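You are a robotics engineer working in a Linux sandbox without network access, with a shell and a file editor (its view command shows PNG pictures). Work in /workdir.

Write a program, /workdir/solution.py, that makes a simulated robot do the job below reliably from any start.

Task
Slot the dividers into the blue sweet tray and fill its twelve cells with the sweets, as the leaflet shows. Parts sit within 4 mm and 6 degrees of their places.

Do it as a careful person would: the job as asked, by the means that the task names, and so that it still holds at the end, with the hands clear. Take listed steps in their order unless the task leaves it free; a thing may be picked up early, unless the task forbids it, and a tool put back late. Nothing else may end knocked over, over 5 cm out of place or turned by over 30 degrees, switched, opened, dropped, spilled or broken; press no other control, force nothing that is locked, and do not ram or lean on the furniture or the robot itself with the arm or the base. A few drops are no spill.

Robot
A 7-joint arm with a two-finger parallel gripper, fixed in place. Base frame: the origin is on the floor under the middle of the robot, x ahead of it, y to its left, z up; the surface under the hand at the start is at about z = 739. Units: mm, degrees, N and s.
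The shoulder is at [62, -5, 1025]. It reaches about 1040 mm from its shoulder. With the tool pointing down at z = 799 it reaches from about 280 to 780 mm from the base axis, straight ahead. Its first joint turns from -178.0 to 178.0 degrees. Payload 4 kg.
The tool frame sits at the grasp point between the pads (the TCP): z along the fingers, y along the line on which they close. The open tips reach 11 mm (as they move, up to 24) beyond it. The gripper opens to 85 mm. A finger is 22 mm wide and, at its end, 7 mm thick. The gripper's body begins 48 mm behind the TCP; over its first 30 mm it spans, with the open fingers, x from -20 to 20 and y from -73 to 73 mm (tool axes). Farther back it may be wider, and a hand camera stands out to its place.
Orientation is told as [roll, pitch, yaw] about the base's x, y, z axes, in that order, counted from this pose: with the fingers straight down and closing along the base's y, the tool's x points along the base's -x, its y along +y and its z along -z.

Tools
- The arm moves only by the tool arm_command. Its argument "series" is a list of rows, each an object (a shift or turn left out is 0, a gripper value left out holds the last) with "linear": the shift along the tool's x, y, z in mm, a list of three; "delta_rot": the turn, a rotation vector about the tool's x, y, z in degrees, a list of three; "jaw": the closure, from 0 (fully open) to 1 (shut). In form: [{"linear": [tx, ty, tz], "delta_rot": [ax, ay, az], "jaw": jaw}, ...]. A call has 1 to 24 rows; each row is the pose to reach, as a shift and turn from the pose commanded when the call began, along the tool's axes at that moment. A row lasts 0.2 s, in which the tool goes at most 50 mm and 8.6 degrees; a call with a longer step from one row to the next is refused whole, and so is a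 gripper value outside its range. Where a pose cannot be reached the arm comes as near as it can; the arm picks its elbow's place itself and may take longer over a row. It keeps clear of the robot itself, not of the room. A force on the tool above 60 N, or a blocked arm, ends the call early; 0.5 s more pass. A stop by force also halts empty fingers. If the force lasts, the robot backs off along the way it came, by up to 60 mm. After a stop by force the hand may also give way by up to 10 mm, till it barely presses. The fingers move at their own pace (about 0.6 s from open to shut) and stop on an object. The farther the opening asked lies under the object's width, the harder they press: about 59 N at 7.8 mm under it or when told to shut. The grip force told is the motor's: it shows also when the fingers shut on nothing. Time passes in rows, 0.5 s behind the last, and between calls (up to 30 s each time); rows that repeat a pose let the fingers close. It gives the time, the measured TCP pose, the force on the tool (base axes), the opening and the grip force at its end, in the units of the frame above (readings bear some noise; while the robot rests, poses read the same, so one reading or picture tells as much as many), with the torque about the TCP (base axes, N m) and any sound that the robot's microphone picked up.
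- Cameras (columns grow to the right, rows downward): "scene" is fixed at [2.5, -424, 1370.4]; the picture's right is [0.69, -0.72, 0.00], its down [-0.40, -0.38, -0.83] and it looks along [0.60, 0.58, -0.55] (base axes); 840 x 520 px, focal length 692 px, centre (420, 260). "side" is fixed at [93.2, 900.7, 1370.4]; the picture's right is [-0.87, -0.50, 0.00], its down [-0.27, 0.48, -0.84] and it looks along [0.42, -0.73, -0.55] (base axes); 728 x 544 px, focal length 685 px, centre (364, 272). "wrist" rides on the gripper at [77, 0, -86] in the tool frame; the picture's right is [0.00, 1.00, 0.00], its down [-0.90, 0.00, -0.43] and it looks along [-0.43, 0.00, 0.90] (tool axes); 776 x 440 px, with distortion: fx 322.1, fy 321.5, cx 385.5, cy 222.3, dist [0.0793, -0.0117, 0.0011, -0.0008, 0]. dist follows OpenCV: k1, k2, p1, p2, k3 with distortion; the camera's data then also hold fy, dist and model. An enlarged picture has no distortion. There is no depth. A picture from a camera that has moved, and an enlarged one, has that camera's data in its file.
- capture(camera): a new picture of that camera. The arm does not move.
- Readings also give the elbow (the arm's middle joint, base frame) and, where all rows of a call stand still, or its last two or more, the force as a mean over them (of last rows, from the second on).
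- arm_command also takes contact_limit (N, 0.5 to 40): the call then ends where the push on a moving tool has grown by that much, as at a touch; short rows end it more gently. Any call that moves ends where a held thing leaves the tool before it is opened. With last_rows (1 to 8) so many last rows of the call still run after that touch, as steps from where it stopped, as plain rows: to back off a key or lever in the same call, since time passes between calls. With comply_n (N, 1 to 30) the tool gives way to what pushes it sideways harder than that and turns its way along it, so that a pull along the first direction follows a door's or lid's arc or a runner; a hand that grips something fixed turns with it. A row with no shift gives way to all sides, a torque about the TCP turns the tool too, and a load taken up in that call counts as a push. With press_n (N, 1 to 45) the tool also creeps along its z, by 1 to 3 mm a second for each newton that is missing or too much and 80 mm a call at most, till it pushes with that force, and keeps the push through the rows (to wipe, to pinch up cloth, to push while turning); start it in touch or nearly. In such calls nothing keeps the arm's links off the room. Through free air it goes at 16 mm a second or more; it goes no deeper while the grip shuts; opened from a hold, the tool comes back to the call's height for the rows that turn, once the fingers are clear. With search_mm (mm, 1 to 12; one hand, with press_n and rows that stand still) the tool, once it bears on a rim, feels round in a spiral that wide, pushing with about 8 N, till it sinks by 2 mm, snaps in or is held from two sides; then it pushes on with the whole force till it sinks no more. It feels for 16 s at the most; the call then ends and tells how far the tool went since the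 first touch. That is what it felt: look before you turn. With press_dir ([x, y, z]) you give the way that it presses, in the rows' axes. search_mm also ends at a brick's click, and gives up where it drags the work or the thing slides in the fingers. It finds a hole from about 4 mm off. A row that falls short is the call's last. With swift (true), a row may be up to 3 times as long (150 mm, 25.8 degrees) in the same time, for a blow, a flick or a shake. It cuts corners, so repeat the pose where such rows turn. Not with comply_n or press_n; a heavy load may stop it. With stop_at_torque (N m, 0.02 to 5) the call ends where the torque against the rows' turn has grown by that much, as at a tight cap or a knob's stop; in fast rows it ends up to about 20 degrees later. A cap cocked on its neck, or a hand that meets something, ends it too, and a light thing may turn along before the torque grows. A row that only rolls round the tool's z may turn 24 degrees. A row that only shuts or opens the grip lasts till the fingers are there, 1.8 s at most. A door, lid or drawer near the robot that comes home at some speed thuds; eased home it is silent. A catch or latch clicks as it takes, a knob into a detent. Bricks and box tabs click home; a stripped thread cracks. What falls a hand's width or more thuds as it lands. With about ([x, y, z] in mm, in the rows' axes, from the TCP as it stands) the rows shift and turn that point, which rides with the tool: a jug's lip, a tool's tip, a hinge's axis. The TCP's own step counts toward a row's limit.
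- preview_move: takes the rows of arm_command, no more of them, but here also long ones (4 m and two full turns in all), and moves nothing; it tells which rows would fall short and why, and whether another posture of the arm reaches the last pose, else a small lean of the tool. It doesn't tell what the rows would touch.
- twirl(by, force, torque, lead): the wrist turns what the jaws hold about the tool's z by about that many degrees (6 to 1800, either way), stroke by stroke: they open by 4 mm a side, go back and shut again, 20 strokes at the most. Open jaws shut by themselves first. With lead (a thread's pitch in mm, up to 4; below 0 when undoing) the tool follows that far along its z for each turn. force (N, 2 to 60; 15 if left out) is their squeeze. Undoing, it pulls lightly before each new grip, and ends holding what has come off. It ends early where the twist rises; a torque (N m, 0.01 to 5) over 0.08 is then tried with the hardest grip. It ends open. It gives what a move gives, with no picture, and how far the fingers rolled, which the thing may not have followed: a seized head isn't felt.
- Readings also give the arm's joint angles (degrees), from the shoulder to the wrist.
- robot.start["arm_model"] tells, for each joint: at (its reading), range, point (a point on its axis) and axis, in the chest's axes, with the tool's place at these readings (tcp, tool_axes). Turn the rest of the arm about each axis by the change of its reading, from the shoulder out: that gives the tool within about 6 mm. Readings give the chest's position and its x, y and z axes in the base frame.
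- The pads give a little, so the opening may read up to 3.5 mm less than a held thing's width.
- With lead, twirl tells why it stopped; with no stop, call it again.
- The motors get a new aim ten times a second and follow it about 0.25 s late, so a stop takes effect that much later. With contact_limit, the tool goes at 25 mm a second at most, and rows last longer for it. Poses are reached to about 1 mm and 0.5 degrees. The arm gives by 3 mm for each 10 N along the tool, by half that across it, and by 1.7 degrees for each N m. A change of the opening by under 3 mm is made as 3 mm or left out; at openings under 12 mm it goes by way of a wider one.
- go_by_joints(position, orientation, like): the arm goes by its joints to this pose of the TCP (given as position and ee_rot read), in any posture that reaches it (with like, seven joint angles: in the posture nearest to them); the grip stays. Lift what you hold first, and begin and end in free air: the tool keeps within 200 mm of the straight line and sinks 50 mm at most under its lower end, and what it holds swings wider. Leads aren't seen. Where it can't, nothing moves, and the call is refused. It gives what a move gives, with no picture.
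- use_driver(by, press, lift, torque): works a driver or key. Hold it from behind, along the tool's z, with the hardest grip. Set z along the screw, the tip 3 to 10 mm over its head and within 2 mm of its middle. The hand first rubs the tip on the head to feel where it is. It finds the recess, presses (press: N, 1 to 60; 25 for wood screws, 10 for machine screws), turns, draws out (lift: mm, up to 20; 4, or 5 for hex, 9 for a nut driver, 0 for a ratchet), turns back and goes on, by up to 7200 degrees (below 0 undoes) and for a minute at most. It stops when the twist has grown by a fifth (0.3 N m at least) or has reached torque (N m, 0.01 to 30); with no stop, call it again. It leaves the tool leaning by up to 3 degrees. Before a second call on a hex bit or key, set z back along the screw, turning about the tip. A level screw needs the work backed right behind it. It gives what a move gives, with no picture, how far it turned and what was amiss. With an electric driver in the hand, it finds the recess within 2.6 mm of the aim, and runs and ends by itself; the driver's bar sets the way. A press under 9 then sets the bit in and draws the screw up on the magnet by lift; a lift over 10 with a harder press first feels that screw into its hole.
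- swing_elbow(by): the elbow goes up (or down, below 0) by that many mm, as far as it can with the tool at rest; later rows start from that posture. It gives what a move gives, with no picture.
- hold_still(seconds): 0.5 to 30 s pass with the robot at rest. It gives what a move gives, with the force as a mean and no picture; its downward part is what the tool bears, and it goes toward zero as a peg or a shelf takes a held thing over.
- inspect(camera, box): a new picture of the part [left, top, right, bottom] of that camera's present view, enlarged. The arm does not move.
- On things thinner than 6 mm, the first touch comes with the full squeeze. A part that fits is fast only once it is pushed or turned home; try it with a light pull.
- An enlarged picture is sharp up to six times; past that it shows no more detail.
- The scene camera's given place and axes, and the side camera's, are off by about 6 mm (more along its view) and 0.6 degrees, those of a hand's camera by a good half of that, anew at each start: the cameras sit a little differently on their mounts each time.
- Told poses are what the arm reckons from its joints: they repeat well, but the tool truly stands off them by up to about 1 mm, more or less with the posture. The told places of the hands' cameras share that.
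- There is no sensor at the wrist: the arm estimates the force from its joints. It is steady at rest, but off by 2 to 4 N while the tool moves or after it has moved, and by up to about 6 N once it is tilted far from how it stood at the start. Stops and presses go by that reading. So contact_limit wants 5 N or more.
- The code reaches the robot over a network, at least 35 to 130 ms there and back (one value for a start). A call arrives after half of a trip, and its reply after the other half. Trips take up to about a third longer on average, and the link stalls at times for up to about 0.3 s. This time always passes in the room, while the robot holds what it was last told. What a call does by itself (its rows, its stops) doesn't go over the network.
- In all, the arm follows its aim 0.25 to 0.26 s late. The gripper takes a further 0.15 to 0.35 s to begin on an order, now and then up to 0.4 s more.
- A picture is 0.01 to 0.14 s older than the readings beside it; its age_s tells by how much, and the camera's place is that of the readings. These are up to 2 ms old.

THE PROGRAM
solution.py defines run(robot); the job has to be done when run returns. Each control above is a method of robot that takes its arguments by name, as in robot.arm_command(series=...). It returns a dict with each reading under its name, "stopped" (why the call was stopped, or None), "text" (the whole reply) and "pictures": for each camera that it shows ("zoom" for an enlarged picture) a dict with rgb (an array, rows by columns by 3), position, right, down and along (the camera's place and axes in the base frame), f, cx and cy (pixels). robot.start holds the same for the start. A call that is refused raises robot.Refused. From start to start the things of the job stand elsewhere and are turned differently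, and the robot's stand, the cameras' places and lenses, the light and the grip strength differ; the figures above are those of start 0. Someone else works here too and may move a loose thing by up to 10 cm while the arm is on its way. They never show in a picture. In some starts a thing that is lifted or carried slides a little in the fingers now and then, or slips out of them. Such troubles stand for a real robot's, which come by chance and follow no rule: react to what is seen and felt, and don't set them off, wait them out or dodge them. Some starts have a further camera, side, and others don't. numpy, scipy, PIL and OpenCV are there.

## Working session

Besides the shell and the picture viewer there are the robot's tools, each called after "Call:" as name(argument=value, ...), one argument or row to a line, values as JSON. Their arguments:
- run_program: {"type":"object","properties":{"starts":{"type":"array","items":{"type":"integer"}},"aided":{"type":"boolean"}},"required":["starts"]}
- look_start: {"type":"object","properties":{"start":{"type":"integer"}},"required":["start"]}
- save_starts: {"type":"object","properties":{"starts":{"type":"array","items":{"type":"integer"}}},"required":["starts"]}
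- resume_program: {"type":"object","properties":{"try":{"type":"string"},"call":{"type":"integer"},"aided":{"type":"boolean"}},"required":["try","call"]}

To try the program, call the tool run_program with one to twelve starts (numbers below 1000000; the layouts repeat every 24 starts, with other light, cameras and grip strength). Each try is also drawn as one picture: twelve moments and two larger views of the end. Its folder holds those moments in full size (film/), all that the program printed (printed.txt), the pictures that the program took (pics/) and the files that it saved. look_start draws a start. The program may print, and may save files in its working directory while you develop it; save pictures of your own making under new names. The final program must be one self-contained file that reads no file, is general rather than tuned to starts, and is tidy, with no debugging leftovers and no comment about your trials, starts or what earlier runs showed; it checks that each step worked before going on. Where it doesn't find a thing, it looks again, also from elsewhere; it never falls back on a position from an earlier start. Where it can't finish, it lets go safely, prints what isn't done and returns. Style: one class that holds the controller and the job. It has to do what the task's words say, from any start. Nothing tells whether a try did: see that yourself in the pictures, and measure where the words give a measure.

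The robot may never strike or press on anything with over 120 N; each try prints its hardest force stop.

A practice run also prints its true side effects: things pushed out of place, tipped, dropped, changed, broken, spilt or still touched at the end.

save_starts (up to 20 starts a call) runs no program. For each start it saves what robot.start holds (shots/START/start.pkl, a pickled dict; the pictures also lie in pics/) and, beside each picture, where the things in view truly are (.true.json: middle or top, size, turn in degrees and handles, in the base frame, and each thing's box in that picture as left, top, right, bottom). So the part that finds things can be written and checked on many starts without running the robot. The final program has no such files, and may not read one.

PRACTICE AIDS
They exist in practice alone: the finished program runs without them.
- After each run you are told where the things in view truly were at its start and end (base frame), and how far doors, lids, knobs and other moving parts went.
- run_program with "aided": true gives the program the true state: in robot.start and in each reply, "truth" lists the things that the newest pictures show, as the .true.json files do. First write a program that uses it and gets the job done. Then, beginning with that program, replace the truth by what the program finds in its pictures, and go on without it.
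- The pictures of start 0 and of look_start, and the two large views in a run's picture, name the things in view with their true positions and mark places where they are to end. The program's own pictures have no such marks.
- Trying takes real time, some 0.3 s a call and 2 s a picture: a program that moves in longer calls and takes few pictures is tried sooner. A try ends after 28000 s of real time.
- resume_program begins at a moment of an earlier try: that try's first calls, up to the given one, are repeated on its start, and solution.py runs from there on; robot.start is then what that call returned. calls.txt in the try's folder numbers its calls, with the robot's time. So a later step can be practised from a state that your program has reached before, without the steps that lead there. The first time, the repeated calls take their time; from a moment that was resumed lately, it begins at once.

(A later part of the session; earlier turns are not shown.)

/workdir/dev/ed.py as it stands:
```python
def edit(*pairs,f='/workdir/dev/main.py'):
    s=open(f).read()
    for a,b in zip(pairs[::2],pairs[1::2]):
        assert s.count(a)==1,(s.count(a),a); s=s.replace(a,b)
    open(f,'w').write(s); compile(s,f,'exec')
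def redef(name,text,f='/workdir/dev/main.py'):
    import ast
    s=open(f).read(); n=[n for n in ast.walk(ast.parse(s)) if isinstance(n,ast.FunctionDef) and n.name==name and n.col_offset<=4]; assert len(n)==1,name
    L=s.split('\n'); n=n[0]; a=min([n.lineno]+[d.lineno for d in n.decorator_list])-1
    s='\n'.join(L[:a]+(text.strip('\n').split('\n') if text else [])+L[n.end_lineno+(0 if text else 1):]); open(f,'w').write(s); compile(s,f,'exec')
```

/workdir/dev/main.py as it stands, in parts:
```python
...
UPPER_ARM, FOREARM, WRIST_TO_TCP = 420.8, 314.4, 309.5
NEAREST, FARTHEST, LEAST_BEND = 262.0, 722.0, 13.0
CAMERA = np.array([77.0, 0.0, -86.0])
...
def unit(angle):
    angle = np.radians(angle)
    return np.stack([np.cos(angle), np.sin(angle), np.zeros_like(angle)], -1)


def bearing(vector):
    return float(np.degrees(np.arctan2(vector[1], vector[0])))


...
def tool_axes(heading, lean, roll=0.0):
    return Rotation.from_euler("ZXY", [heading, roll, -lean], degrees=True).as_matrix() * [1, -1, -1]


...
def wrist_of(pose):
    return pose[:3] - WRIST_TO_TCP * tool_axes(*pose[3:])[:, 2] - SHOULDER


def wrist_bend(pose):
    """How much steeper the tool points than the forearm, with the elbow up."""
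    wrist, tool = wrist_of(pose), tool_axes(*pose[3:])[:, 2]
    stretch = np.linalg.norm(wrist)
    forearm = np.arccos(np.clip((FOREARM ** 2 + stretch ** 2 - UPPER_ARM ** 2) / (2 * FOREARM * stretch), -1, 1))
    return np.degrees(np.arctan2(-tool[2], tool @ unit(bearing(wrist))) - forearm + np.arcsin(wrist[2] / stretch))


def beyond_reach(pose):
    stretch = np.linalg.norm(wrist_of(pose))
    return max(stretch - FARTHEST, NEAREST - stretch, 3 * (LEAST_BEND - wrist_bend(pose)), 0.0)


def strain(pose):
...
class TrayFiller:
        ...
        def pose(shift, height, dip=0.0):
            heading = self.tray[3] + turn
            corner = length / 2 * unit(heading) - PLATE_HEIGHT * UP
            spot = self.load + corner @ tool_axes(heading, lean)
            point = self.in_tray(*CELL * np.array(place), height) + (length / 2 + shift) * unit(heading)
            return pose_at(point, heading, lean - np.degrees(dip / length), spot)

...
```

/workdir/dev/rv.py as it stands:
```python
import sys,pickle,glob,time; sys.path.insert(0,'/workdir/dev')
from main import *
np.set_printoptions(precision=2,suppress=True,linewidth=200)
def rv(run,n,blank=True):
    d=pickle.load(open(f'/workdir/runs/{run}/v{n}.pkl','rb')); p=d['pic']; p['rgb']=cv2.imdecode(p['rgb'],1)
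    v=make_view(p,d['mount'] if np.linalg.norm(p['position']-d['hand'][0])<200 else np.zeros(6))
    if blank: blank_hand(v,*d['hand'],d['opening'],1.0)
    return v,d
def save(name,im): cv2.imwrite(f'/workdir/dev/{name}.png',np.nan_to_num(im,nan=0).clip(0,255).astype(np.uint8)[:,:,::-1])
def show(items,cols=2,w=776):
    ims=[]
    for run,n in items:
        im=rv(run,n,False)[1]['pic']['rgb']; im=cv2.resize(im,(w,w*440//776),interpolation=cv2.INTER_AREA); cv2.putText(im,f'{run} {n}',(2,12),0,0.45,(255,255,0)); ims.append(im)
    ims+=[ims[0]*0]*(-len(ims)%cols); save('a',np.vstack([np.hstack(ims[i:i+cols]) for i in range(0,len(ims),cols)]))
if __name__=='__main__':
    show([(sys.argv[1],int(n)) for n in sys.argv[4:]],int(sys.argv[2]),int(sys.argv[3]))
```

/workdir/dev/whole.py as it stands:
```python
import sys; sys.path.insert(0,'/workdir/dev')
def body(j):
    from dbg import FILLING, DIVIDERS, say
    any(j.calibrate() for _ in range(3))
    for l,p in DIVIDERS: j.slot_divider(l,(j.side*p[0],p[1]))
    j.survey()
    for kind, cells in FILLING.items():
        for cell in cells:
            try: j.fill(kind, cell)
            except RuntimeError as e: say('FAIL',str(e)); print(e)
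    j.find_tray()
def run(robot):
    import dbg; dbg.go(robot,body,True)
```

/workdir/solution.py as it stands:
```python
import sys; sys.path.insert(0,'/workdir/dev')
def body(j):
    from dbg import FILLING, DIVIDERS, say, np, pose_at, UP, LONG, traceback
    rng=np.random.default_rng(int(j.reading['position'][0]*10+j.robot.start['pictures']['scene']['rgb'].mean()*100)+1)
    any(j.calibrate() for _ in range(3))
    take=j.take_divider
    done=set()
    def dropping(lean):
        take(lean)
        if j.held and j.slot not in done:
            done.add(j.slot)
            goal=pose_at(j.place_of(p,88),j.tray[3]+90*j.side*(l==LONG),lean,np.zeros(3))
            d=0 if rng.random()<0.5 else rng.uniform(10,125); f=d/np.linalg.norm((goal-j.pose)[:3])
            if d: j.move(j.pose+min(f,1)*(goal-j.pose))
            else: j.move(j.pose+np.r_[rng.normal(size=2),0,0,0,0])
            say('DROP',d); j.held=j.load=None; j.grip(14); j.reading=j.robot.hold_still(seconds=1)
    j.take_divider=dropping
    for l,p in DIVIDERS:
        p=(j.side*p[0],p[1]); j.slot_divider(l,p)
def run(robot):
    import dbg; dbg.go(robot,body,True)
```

Call:
run_program(
  starts=[4,20,23,7,13,22],
  aided=true,
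)

```text
start 4: the program ran to its end; ended at 359 s after 221 calls; force stops 0; side effects: none; picture: runs/032_start4/film.png
truly, at the start (base frame, mm): blue sweet tray middle [654.0, 291.0, 749.0], turned -62.0 degrees; long divider middle [500.0, 222.0, 753.0], turned -56.0 degrees; long divider middle [524.0, 238.0, 753.0], turned -56.0 degrees; short divider middle [427.0, 173.0, 753.0], turned -56.0 degrees; short divider middle [452.0, 190.0, 753.0], turned -56.0 degrees; short divider middle [476.0, 206.0, 753.0], turned -56.0 degrees; coconut tart middle [383.0, 497.0, 745.0], turned -155.0 degrees; coconut drop middle [559.0, 559.0, 748.0], turned 78.0 degrees; pink coconut square middle [579.0, 458.0, 748.0], turned -64.0 degrees; coconut tart middle [453.0, 539.0, 745.0], turned -12.0 degrees; pink coconut square middle [360.0, 366.0, 748.0], turned -93.0 degrees; tamarind ball middle [410.0, 422.0, 749.0], turned 114.0 degrees; tamarind ball middle [504.0, 64.0, 749.0], turned -79.0 degrees; pink coconut square middle [785.0, 113.0, 748.0], turned -154.0 degrees; coconut tart middle [861.0, 255.0, 745.0], turned 66.0 degrees; pink coconut square middle [669.0, 7.0, 748.0], turned 104.0 degrees
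truly, at the end (base frame, mm): blue sweet tray middle [656.0, 285.0, 749.0], turned -62.0 degrees; long divider middle [629.0, 272.0, 752.0], turned -62.0 degrees; long divider middle [683.0, 300.0, 752.0], turned -62.0 degrees; short divider middle [427.0, 173.0, 753.0], turned -56.0 degrees; short divider middle [451.0, 189.0, 753.0], turned -56.0 degrees; short divider middle [464.0, 197.0, 749.0], turned -56.0 degrees; coconut tart middle [383.0, 497.0, 745.0], turned -155.0 degrees; coconut drop middle [559.0, 559.0, 748.0], turned 78.0 degrees; pink coconut square middle [579.0, 458.0, 748.0], turned -64.0 degrees; coconut tart middle [453.0, 539.0, 745.0], turned -12.0 degrees; pink coconut square middle [360.0, 366.0, 748.0], turned -93.0 degrees; tamarind ball middle [410.0, 422.0, 749.0], turned 114.0 degrees; tamarind ball middle [504.0, 64.0, 749.0], turned -79.0 degrees; pink coconut square middle [785.0, 113.0, 748.0], turned -154.0 degrees; coconut tart middle [861.0, 255.0, 745.0], turned 66.0 degrees; pink coconut square middle [669.0, 7.0, 748.0], turned 104.0 degrees
^^^^^^^^^^^^^^^^^^
  File "/workdir/dev/main.py", line 786, in travel
    raise RuntimeError("the arm does not get to where it has to work")
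RuntimeError: the arm does not get to where it has to work

real 307 cpu 43

start 20: the program ran to its end; ended at 776 s after 470 calls; force stops 0; side effects: none; picture: runs/032_start20/film.png
truly, at the start (base frame, mm): blue sweet tray middle [738.0, 155.0, 754.0], turned -102.0 degrees; long divider middle [563.0, 169.0, 758.0], turned -104.0 degrees; long divider middle [591.0, 161.0, 758.0], turned -104.0 degrees; short divider middle [479.0, 190.0, 758.0], turned -104.0 degrees; short divider middle [507.0, 183.0, 758.0], turned -104.0 degrees; short divider middle [535.0, 176.0, 758.0], turned -104.0 degrees; coconut tart middle [939.0, 294.0, 750.0], turned -44.0 degrees; coconut drop middle [625.0, 334.0, 753.0], turned -176.0 degrees; pink coconut square middle [533.0, 362.0, 752.0], turned 66.0 degrees; coconut tart middle [716.0, 373.0, 750.0], turned 169.0 degrees; pink coconut square middle [565.0, 463.0, 752.0], turned -32.0 degrees; tamarind ball middle [872.0, 347.0, 754.0], turned -39.0 degrees; tamarind ball middle [655.0, -3.0, 754.0], turned -172.0 degrees; pink coconut square middle [502.0, -42.0, 752.0], turned 43.0 degrees; coconut tart middle [767.0, -60.0, 750.0], turned -8.0 degrees; pink coconut square middle [700.0, -153.0, 752.0], turned -20.0 degrees
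truly, at the end (base frame, mm): blue sweet tray middle [743.0, 157.0, 754.0], turned -102.0 degrees; long divider middle [713.0, 164.0, 757.0], turned -102.0 degrees; long divider middle [772.0, 151.0, 757.0], turned -102.0 degrees; short divider middle [730.0, 98.0, 757.0], turned -12.0 degrees; short divider middle [743.0, 157.0, 757.0], turned 168.0 degrees; short divider middle [755.0, 217.0, 757.0], turned 168.0 degrees; coconut tart middle [939.0, 294.0, 750.0], turned -44.0 degrees; coconut drop middle [625.0, 334.0, 753.0], turned -176.0 degrees; pink coconut square middle [533.0, 362.0, 752.0], turned 66.0 degrees; coconut tart middle [716.0, 373.0, 750.0], turned 169.0 degrees; pink coconut square middle [565.0, 463.0, 752.0], turned -32.0 degrees; tamarind ball middle [872.0, 347.0, 754.0], turned -39.0 degrees; tamarind ball middle [655.0, -3.0, 754.0], turned -172.0 degrees; pink coconut square middle [502.0, -42.0, 752.0], turned 43.0 degrees; coconut tart middle [767.0, -60.0, 750.0], turned -8.0 degrees; pink coconut square middle [700.0, -153.0, 752.0], turned -20.0 degrees
real 658 cpu 75

start 23: the program ran to its end; ended at 881 s after 524 calls; force stops 0; side effects: none; picture: runs/032_start23/film.png
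truly, at the start (base frame, mm): blue sweet tray middle [686.0, 30.0, 751.0], turned -103.0 degrees; long divider middle [520.0, 61.0, 755.0], turned -101.0 degrees; long divider middle [549.0, 55.0, 755.0], turned -101.0 degrees; short divider middle [435.0, 77.0, 755.0], turned -101.0 degrees; short divider middle [463.0, 71.0, 755.0], turned -101.0 degrees; short divider middle [492.0, 66.0, 755.0], turned -101.0 degrees; coconut tart middle [623.0, 339.0, 747.0], turned -25.0 degrees; coconut drop middle [719.0, 209.0, 750.0], turned 90.0 degrees; pink coconut square middle [712.0, 292.0, 750.0], turned -164.0 degrees; coconut tart middle [556.0, 246.0, 747.0], turned -87.0 degrees; pink coconut square middle [918.0, 281.0, 750.0], turned 25.0 degrees; tamarind ball middle [638.0, 222.0, 751.0], turned 25.0 degrees; tamarind ball middle [660.0, -278.0, 751.0], turned -81.0 degrees; pink coconut square middle [689.0, -179.0, 750.0], turned -158.0 degrees; coconut tart middle [420.0, -95.0, 747.0], turned -2.0 degrees; pink coconut square middle [378.0, -183.0, 750.0], turned 23.0 degrees
truly, at the end (base frame, mm): blue sweet tray middle [687.0, 31.0, 751.0], turned -103.0 degrees; long divider middle [658.0, 38.0, 754.0], turned 77.0 degrees; long divider middle [717.0, 24.0, 754.0], turned 77.0 degrees; short divider middle [674.0, -28.0, 754.0], turned 167.0 degrees; short divider middle [688.0, 31.0, 754.0], turned -13.0 degrees; short divider middle [702.0, 91.0, 754.0], turned 167.0 degrees; coconut tart middle [623.0, 339.0, 747.0], turned -25.0 degrees; coconut drop middle [719.0, 209.0, 750.0], turned 90.0 degrees; pink coconut square middle [712.0, 292.0, 750.0], turned -164.0 degrees; coconut tart middle [556.0, 246.0, 747.0], turned -87.0 degrees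; pink coconut square middle [918.0, 281.0, 750.0], turned 25.0 degrees; tamarind ball middle [638.0, 222.0, 751.0], turned 25.0 degrees; tamarind ball middle [660.0, -278.0, 751.0], turned -81.0 degrees; pink coconut square middle [689.0, -179.0, 750.0], turned -158.0 degrees; coconut tart middle [420.0, -95.0, 747.0], turned -2.0 degrees; pink coconut square middle [378.0, -183.0, 750.0], turned 23.0 degrees
real 740 cpu 93

start 7: the program ran to its end; ended at 711 s after 433 calls; force stops 0; side effects: none; picture: runs/032_start7/film.png
truly, at the start (base frame, mm): blue sweet tray middle [689.0, 327.0, 753.0], turned -80.0 degrees; long divider middle [526.0, 297.0, 757.0], turned -68.0 degrees; long divider middle [553.0, 308.0, 757.0], turned -68.0 degrees; short divider middle [445.0, 265.0, 757.0], turned -68.0 degrees; short divider middle [472.0, 276.0, 757.0], turned -68.0 degrees; short divider middle [499.0, 286.0, 757.0], turned -68.0 degrees; coconut tart middle [451.0, 540.0, 749.0], turned -59.0 degrees; coconut drop middle [564.0, 509.0, 752.0], turned 48.0 degrees; pink coconut square middle [428.0, 421.0, 752.0], turned -121.0 degrees; coconut tart middle [842.0, 544.0, 749.0], turned 42.0 degrees; pink coconut square middle [648.0, 589.0, 752.0], turned 26.0 degrees; tamarind ball middle [672.0, 528.0, 753.0], turned -66.0 degrees; tamarind ball middle [616.0, 77.0, 753.0], turned 112.0 degrees; pink coconut square middle [785.0, 159.0, 752.0], turned -88.0 degrees; coconut tart middle [531.0, 100.0, 749.0], turned 177.0 degrees; pink coconut square middle [732.0, 54.0, 752.0], turned -68.0 degrees
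truly, at the end (base frame, mm): blue sweet tray middle [692.0, 331.0, 753.0], turned -79.0 degrees; long divider middle [662.0, 326.0, 756.0], turned -79.0 degrees; long divider middle [722.0, 337.0, 756.0], turned 101.0 degrees; short divider middle [702.0, 271.0, 756.0], turned 10.0 degrees; short divider middle [692.0, 331.0, 756.0], turned -169.0 degrees; short divider middle [680.0, 391.0, 756.0], turned 11.0 degrees; coconut tart middle [451.0, 540.0, 749.0], turned -59.0 degrees; coconut drop middle [564.0, 509.0, 752.0], turned 48.0 degrees; pink coconut square middle [428.0, 421.0, 752.0], turned -121.0 degrees; coconut tart middle [842.0, 544.0, 749.0], turned 42.0 degrees; pink coconut square middle [648.0, 589.0, 752.0], turned 26.0 degrees; tamarind ball middle [672.0, 528.0, 753.0], turned -66.0 degrees; tamarind ball middle [616.0, 77.0, 753.0], turned 112.0 degrees; pink coconut square middle [785.0, 159.0, 752.0], turned -88.0 degrees; coconut tart middle [531.0, 100.0, 749.0], turned 177.0 degrees; pink coconut square middle [732.0, 54.0, 752.0], turned -68.0 degrees
real 610 cpu 63

start 13: the program ran to its end; ended at 666 s after 412 calls; force stops 0; side effects: none; picture: runs/032_start13/film.png
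truly, at the start (base frame, mm): blue sweet tray middle [753.0, 132.0, 753.0], turned -101.0 degrees; long divider middle [574.0, 164.0, 757.0], turned -89.0 degrees; long divider middle [603.0, 165.0, 757.0], turned -89.0 degrees; short divider middle [487.0, 163.0, 757.0], turned -89.0 degrees; short divider middle [516.0, 163.0, 757.0], turned -89.0 degrees; short divider middle [545.0, 164.0, 757.0], turned -89.0 degrees; coconut tart middle [523.0, 375.0, 749.0], turned -5.0 degrees; coconut drop middle [786.0, 426.0, 752.0], turned -180.0 degrees; pink coconut square middle [623.0, 351.0, 752.0], turned -161.0 degrees; coconut tart middle [848.0, 338.0, 749.0], turned 18.0 degrees; pink coconut square middle [514.0, 460.0, 752.0], turned 87.0 degrees; tamarind ball middle [699.0, 412.0, 753.0], turned -62.0 degrees; tamarind ball middle [721.0, -172.0, 753.0], turned -92.0 degrees; pink coconut square middle [523.0, -172.0, 752.0], turned -68.0 degrees; coconut tart middle [478.0, 23.0, 749.0], turned -58.0 degrees; pink coconut square middle [799.0, -92.0, 752.0], turned -155.0 degrees
truly, at the end (base frame, mm): blue sweet tray middle [758.0, 134.0, 753.0], turned -101.0 degrees; long divider middle [728.0, 141.0, 756.0], turned 79.0 degrees; long divider middle [788.0, 129.0, 756.0], turned -101.0 degrees; short divider middle [746.0, 75.0, 756.0], turned 169.0 degrees; short divider middle [758.0, 135.0, 756.0], turned 169.0 degrees; short divider middle [769.0, 195.0, 756.0], turned -11.0 degrees; coconut tart middle [523.0, 375.0, 749.0], turned -5.0 degrees; coconut drop middle [786.0, 426.0, 752.0], turned -180.0 degrees; pink coconut square middle [623.0, 351.0, 752.0], turned -161.0 degrees; coconut tart middle [848.0, 338.0, 749.0], turned 18.0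 degrees; pink coconut square middle [514.0, 460.0, 752.0], turned 87.0 degrees; tamarind ball middle [699.0, 412.0, 753.0], turned -62.0 degrees; tamarind ball middle [721.0, -172.0, 753.0], turned -92.0 degrees; pink coconut square middle [523.0, -172.0, 752.0], turned -68.0 degrees; coconut tart middle [478.0, 23.0, 749.0], turned -58.0 degrees; pink coconut square middle [799.0, -92.0, 752.0], turned -155.0 degrees
real 593 cpu 73

start 22: the program ran to its end; ended at 830 s after 497 calls; force stops 0; side effects: none; picture: runs/032_start22/film.png
truly, at the start (base frame, mm): blue sweet tray middle [602.0, 311.0, 758.0], turned -43.0 degrees; long divider middle [451.0, 223.0, 762.0], turned -34.0 degrees; long divider middle [468.0, 247.0, 762.0], turned -34.0 degrees; short divider middle [403.0, 151.0, 762.0], turned -34.0 degrees; short divider middle [419.0, 175.0, 762.0], turned -34.0 degrees; short divider middle [435.0, 199.0, 762.0], turned -34.0 degrees; coconut tart middle [261.0, 290.0, 754.0], turned 125.0 degrees; coconut drop middle [303.0, 349.0, 757.0], turned -125.0 degrees; pink coconut square middle [549.0, 609.0, 756.0], turned 154.0 degrees; coconut tart middle [400.0, 514.0, 754.0], turned -117.0 degrees; pink coconut square middle [482.0, 544.0, 756.0], turned -88.0 degrees; tamarind ball middle [430.0, 436.0, 758.0], turned -149.0 degrees; tamarind ball middle [747.0, 100.0, 758.0], turned -41.0 degrees; pink coconut square middle [822.0, 212.0, 756.0], turned -93.0 degrees; coconut tart middle [656.0, 10.0, 754.0], turned 48.0 degrees; pink coconut square middle [659.0, 129.0, 756.0], turned 25.0 degrees
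truly, at the end (base frame, mm): blue sweet tray middle [609.0, 315.0, 758.0], turned -43.0 degrees; long divider middle [589.0, 292.0, 761.0], turned 137.0 degrees; long divider middle [630.0, 337.0, 761.0], turned 137.0 degrees; short divider middle [565.0, 356.0, 761.0], turned 48.0 degrees; short divider middle [609.0, 314.0, 761.0], turned 47.0 degrees; short divider middle [654.0, 273.0, 761.0], turned -133.0 degrees; coconut tart middle [261.0, 290.0, 754.0], turned 125.0 degrees; coconut drop middle [303.0, 349.0, 757.0], turned -125.0 degrees; pink coconut square middle [549.0, 609.0, 756.0], turned 154.0 degrees; coconut tart middle [400.0, 514.0, 754.0], turned -117.0 degrees; pink coconut square middle [482.0, 544.0, 756.0], turned -88.0 degrees; tamarind ball middle [430.0, 436.0, 758.0], turned -149.0 degrees; tamarind ball middle [747.0, 100.0, 758.0], turned -41.0 degrees; pink coconut square middle [822.0, 212.0, 756.0], turned -93.0 degrees; coconut tart middle [656.0, 10.0, 754.0], turned 48.0 degrees; pink coconut square middle [659.0, 129.0, 756.0], turned 25.0 degrees
real 691 cpu 89
```

```bash
cd /workdir && python dev/ev.py 032
```

```text
start4 take_p |24 D54 rackF survey pl@100(1.83,t6) faces p0.07 |24 D11 rackF survey pl@225(1.73,t0) faces p0.16 |18 D0 rackF survey pl@351(1.49,t90) SHORT[take_by_]@353 take_p SHORT[take_by_]@358 take_p  the arm does not get to where it has to work@390
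start7 take_p |24 D0 rackF survey pl@103(2.14,t90) push pl@131(2.44,t90) edges lay_on pl@164(2.7,t90) faces p0.68 |24 D12 rackF survey pl@289(1.84,t0) faces p-0.0 |18 D0 rackF survey pl@414(1.95,t90) push pl@442(1.99,t90) edges lay_on STOP[lay_on_t]@453 pl@475(2.62,t90) faces p-0.4 |18 D0 rackT p-0.5 |18 D87 rackF survey pl@667(2.29,t90) edges lay_on pl@697(2.59,t90) faces p-0.4
start13 take_p |24 D99 rackF survey pl@103(2,t6) faces p1.23 |24 D68 rackF survey pl@230(2.05,t0) faces p0.94 |18 D80 rackF survey pl@355(2.21,t93) STOP[take_by_]@359 edges lay_on pl@390(2.49,t90) faces p0.94 |18 D0 rackF survey pl@516(1.78,t1) faces p0.97 |18 D18 rackF survey pl@638(1.7,t0) faces p0.83
start20 take_p |24 D0 rackT p1.31 |24 D66 rackF survey pl@174(2.02,t0) push pl@203(1.97,t0) push pl@232(1.98,t0) push pl@261(2.02,t0) faces pl@308(1.97,t1) faces p1.04 |18 D0 rackF survey pl@434(2.41,t90) edges lay_on pl@469(2.69,t90) faces p1.12 |18 D0 rackF survey pl@597(1.64,t1) faces p0.94 |18 D0 rackF survey pl@719(2.25,t90) STOP[take_by_]@722 edges lay_on pl@748(2.63,t90) faces p1.04
start22 take_p |24 D0 rackF survey pl@104(2.21,t90) push pl@132(2.2,t90) edges lay_on pl@165(2.63,t90) faces p0.20 |24 D0 rackF survey pl@291(2.33,t90) LEFT[take_by_]@298 edgesNO@300 pl@331(2.34,t90) edges lay_on pl@365(2.63,t90) faces p0.20 |18 D40 rackF survey pl@500(2.06,t90) edges lay_on pl@535(2.56,t90) faces p0.09 |18 D26 rackF survey pl@710(1.48,t1) faces p0.09 |18 D0 rackT p0.29
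start23 take_p |24 D0 rackF survey pl@101(2.14,t90) push pl@129(2.25,t90) edges lay_on pl@162(2.7,t90) faces p0.87 |24 D55 rackF survey pl@295(1.97,t1) push pl@324(2,t0) LEFT[take_by_]@331 facesNO@333 pl@363(2,t0) faces p0.37 |18 D115 rackF survey pl@489(2.46,t100) faces lay_on STOP[lay_on_t]@501 pl@524(2.56,t90) faces p0.57 |18 D0 rackF survey pl@651(2.05,t90) push pl@679(2.11,t90) edges lay_on pl@713(2.52,t90) faces p0.66 |18 D24 rackF survey pl@833(1.49,t0) faces p0.56
```

```bash
cd /workdir && dev/L 032 4 351 354 200; for a in "7 289" "13 516" "13 638" "20 597" "22 710" "23 833" "20 174" "20 308" "4 225"; do set -- $a; dev/L 032 $1 $2 $2 | sed 's/< find_plate//'; head -$2 runs/032_start$1/log.txt | grep -A3 "> back_in" | grep fit_div | tail -1; head -$2 runs/032_start$1/log.txt | grep -B14 "DROP" | grep fit_div | tail -1; done | sed 's/  */ /g; s/< fit_divider//' | paste - - -
```

```text
 < find_plate [463.3 197.2 748.2 -56.4 -0.9 366.3] tray [-11.4 -211.8 14.7] err [-0.7 0.2 -0.8] -0.358 tilt 90
 > take_by_faces [463.3 197.2 748.2 -56.4 -0.9 366.3] [516.2 136.2 772.7 122.7 -1.3 47.5] 46.1
 #216 arm 21 [516.7 143.9 859.3] F [0.5 0.4 -0.2] op 45.9 0 j [20 69 -1 37 7 117 97] SHORT out of reach, approached as far as the arm can: row 17 (row 17: joint 6 at its end (1 is at the shoulder); sh
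 #217 arm 6 [445.7 106. 980.2] F [-1. 0.8 0.1] op 45.9 0 j [18 49 -3 60 8 115 97] 
 [535. 298.3 765.2 -69.3 0.3 269.9] tray [2.5 -155.5 27.3] err [-1. 0.3 -0.8] -0.293 tilt 0	  None	  ([524. 297.7 770.9] 111.5)
 [518.9 165.2 767. -89. 0.1 270.6] tray [18.5 -237.2 29.1] err [0.9 1.2 1.] -0.0395 tilt 1	  None	  ([516.3 164.4 770.9] 90.6)
 [504.9 158.9 766.4 83.9 0.1 270.6] tray [27.1 -252.1 28.5] err [0.9 0.9 0.4] -0.122 tilt 0	  None	  ([487.6 164.3 770.9] 90.4)
 [503.7 183.6 766.9 75.6 0.2 270.5] tray [24.6 -235.6 29.2] err [0.7 0.6 -0.1] -0.353 tilt 1	  ([504.8 188.6 770.7] 75.6)	  ([506.3 183.3 770.7] 75.5)
 [440.6 190.9 770.5 -24. -0.3 269.5] tray [-41.1 -202.1 28.3] err [0.6 -0.1 -0.5] 0.000434 tilt 1	  None	  ([419.2 174.9 775.3] -33.1)
 [456.8 67.6 763.9 70.4 0.3 270.7] tray [17.2 -232.8 28.9] err [-0.2 -0.4 -0.1] 0.369 tilt 0	  None	  ([434.7 77.1 768. ] 78.8)
 [629.2 165.4 753.3 76.4 0. 269.1] tray [13.3 -108.9 15.6] err [0.2 0.4 0.3] 0.422 tilt 0	  None	  ([562.6 169. 770.7] 75.5)
 [722.6 128.4 784.6 -12.2 -0.9 270.2] tray [30.1 -10. 46.9] err [0.6 0.4 0.6] -0.158 tilt 1	  None	  ([562.6 169. 770.7] 75.5)
 [505.8 222.9 762.5 -56.9 -0.2 270.1] tray [-11. -162.9 29.] err [0.8 -0.1 0.5] 0.0539 tilt 0	  None	  ([500. 221.3 766.5] -56.4)
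```

```bash
cd /workdir/dev && python - <<'EOF'
from ed import *
redef('wrist_bend','''
def wrist_bend(pose):
    """How much steeper the tool points than the forearm, with the elbow up."""
    wrist, tool = wrist_of(pose), tool_axes(*pose[3:])[:, 2]
    stretch, outward = np.linalg.norm(wrist), tool @ unit(bearing(wrist))
    forearm = np.arccos(np.clip((FOREARM ** 2 + stretch ** 2 - UPPER_ARM ** 2) / (2 * FOREARM * stretch), -1, 1))
    bend = np.arctan2(-tool[2], outward) - forearm + np.arcsin(wrist[2] / stretch)
    return np.degrees(min(bend, np.arccos(np.cos(bend) * min(np.hypot(tool[2], outward), 1))))
''')
redef('beyond_reach','''
def beyond_reach(pose):
    stretch, bend = np.linalg.norm(wrist_of(pose)), wrist_bend(pose)
    return max(stretch - FARTHEST, NEAREST - stretch, 3 * (LEAST_BEND - bend), 12 * (bend - MOST_BEND), 0.0)
''')
edit('NEAREST, FARTHEST, LEAST_BEND = 262.0, 722.0, 13.0','NEAREST, FARTHEST, LEAST_BEND, MOST_BEND = 262.0, 722.0, 13.0, 106.0')
from rv import *
for z in (772,807,859): print(wrist_bend(np.array([516.2,136.2,z,122.7,-1.3,47.5])))
for z in (790,825,880): print(wrist_bend(np.array([632.5,312.2,z,26.8,0.9,-57.])))
EOF
cp whole.py ../solution.py
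```

```text
111.7833064853946
114.23608206229642
118.80545611154871
94.30099151179256
95.57261265435568
98.29735669604425
```

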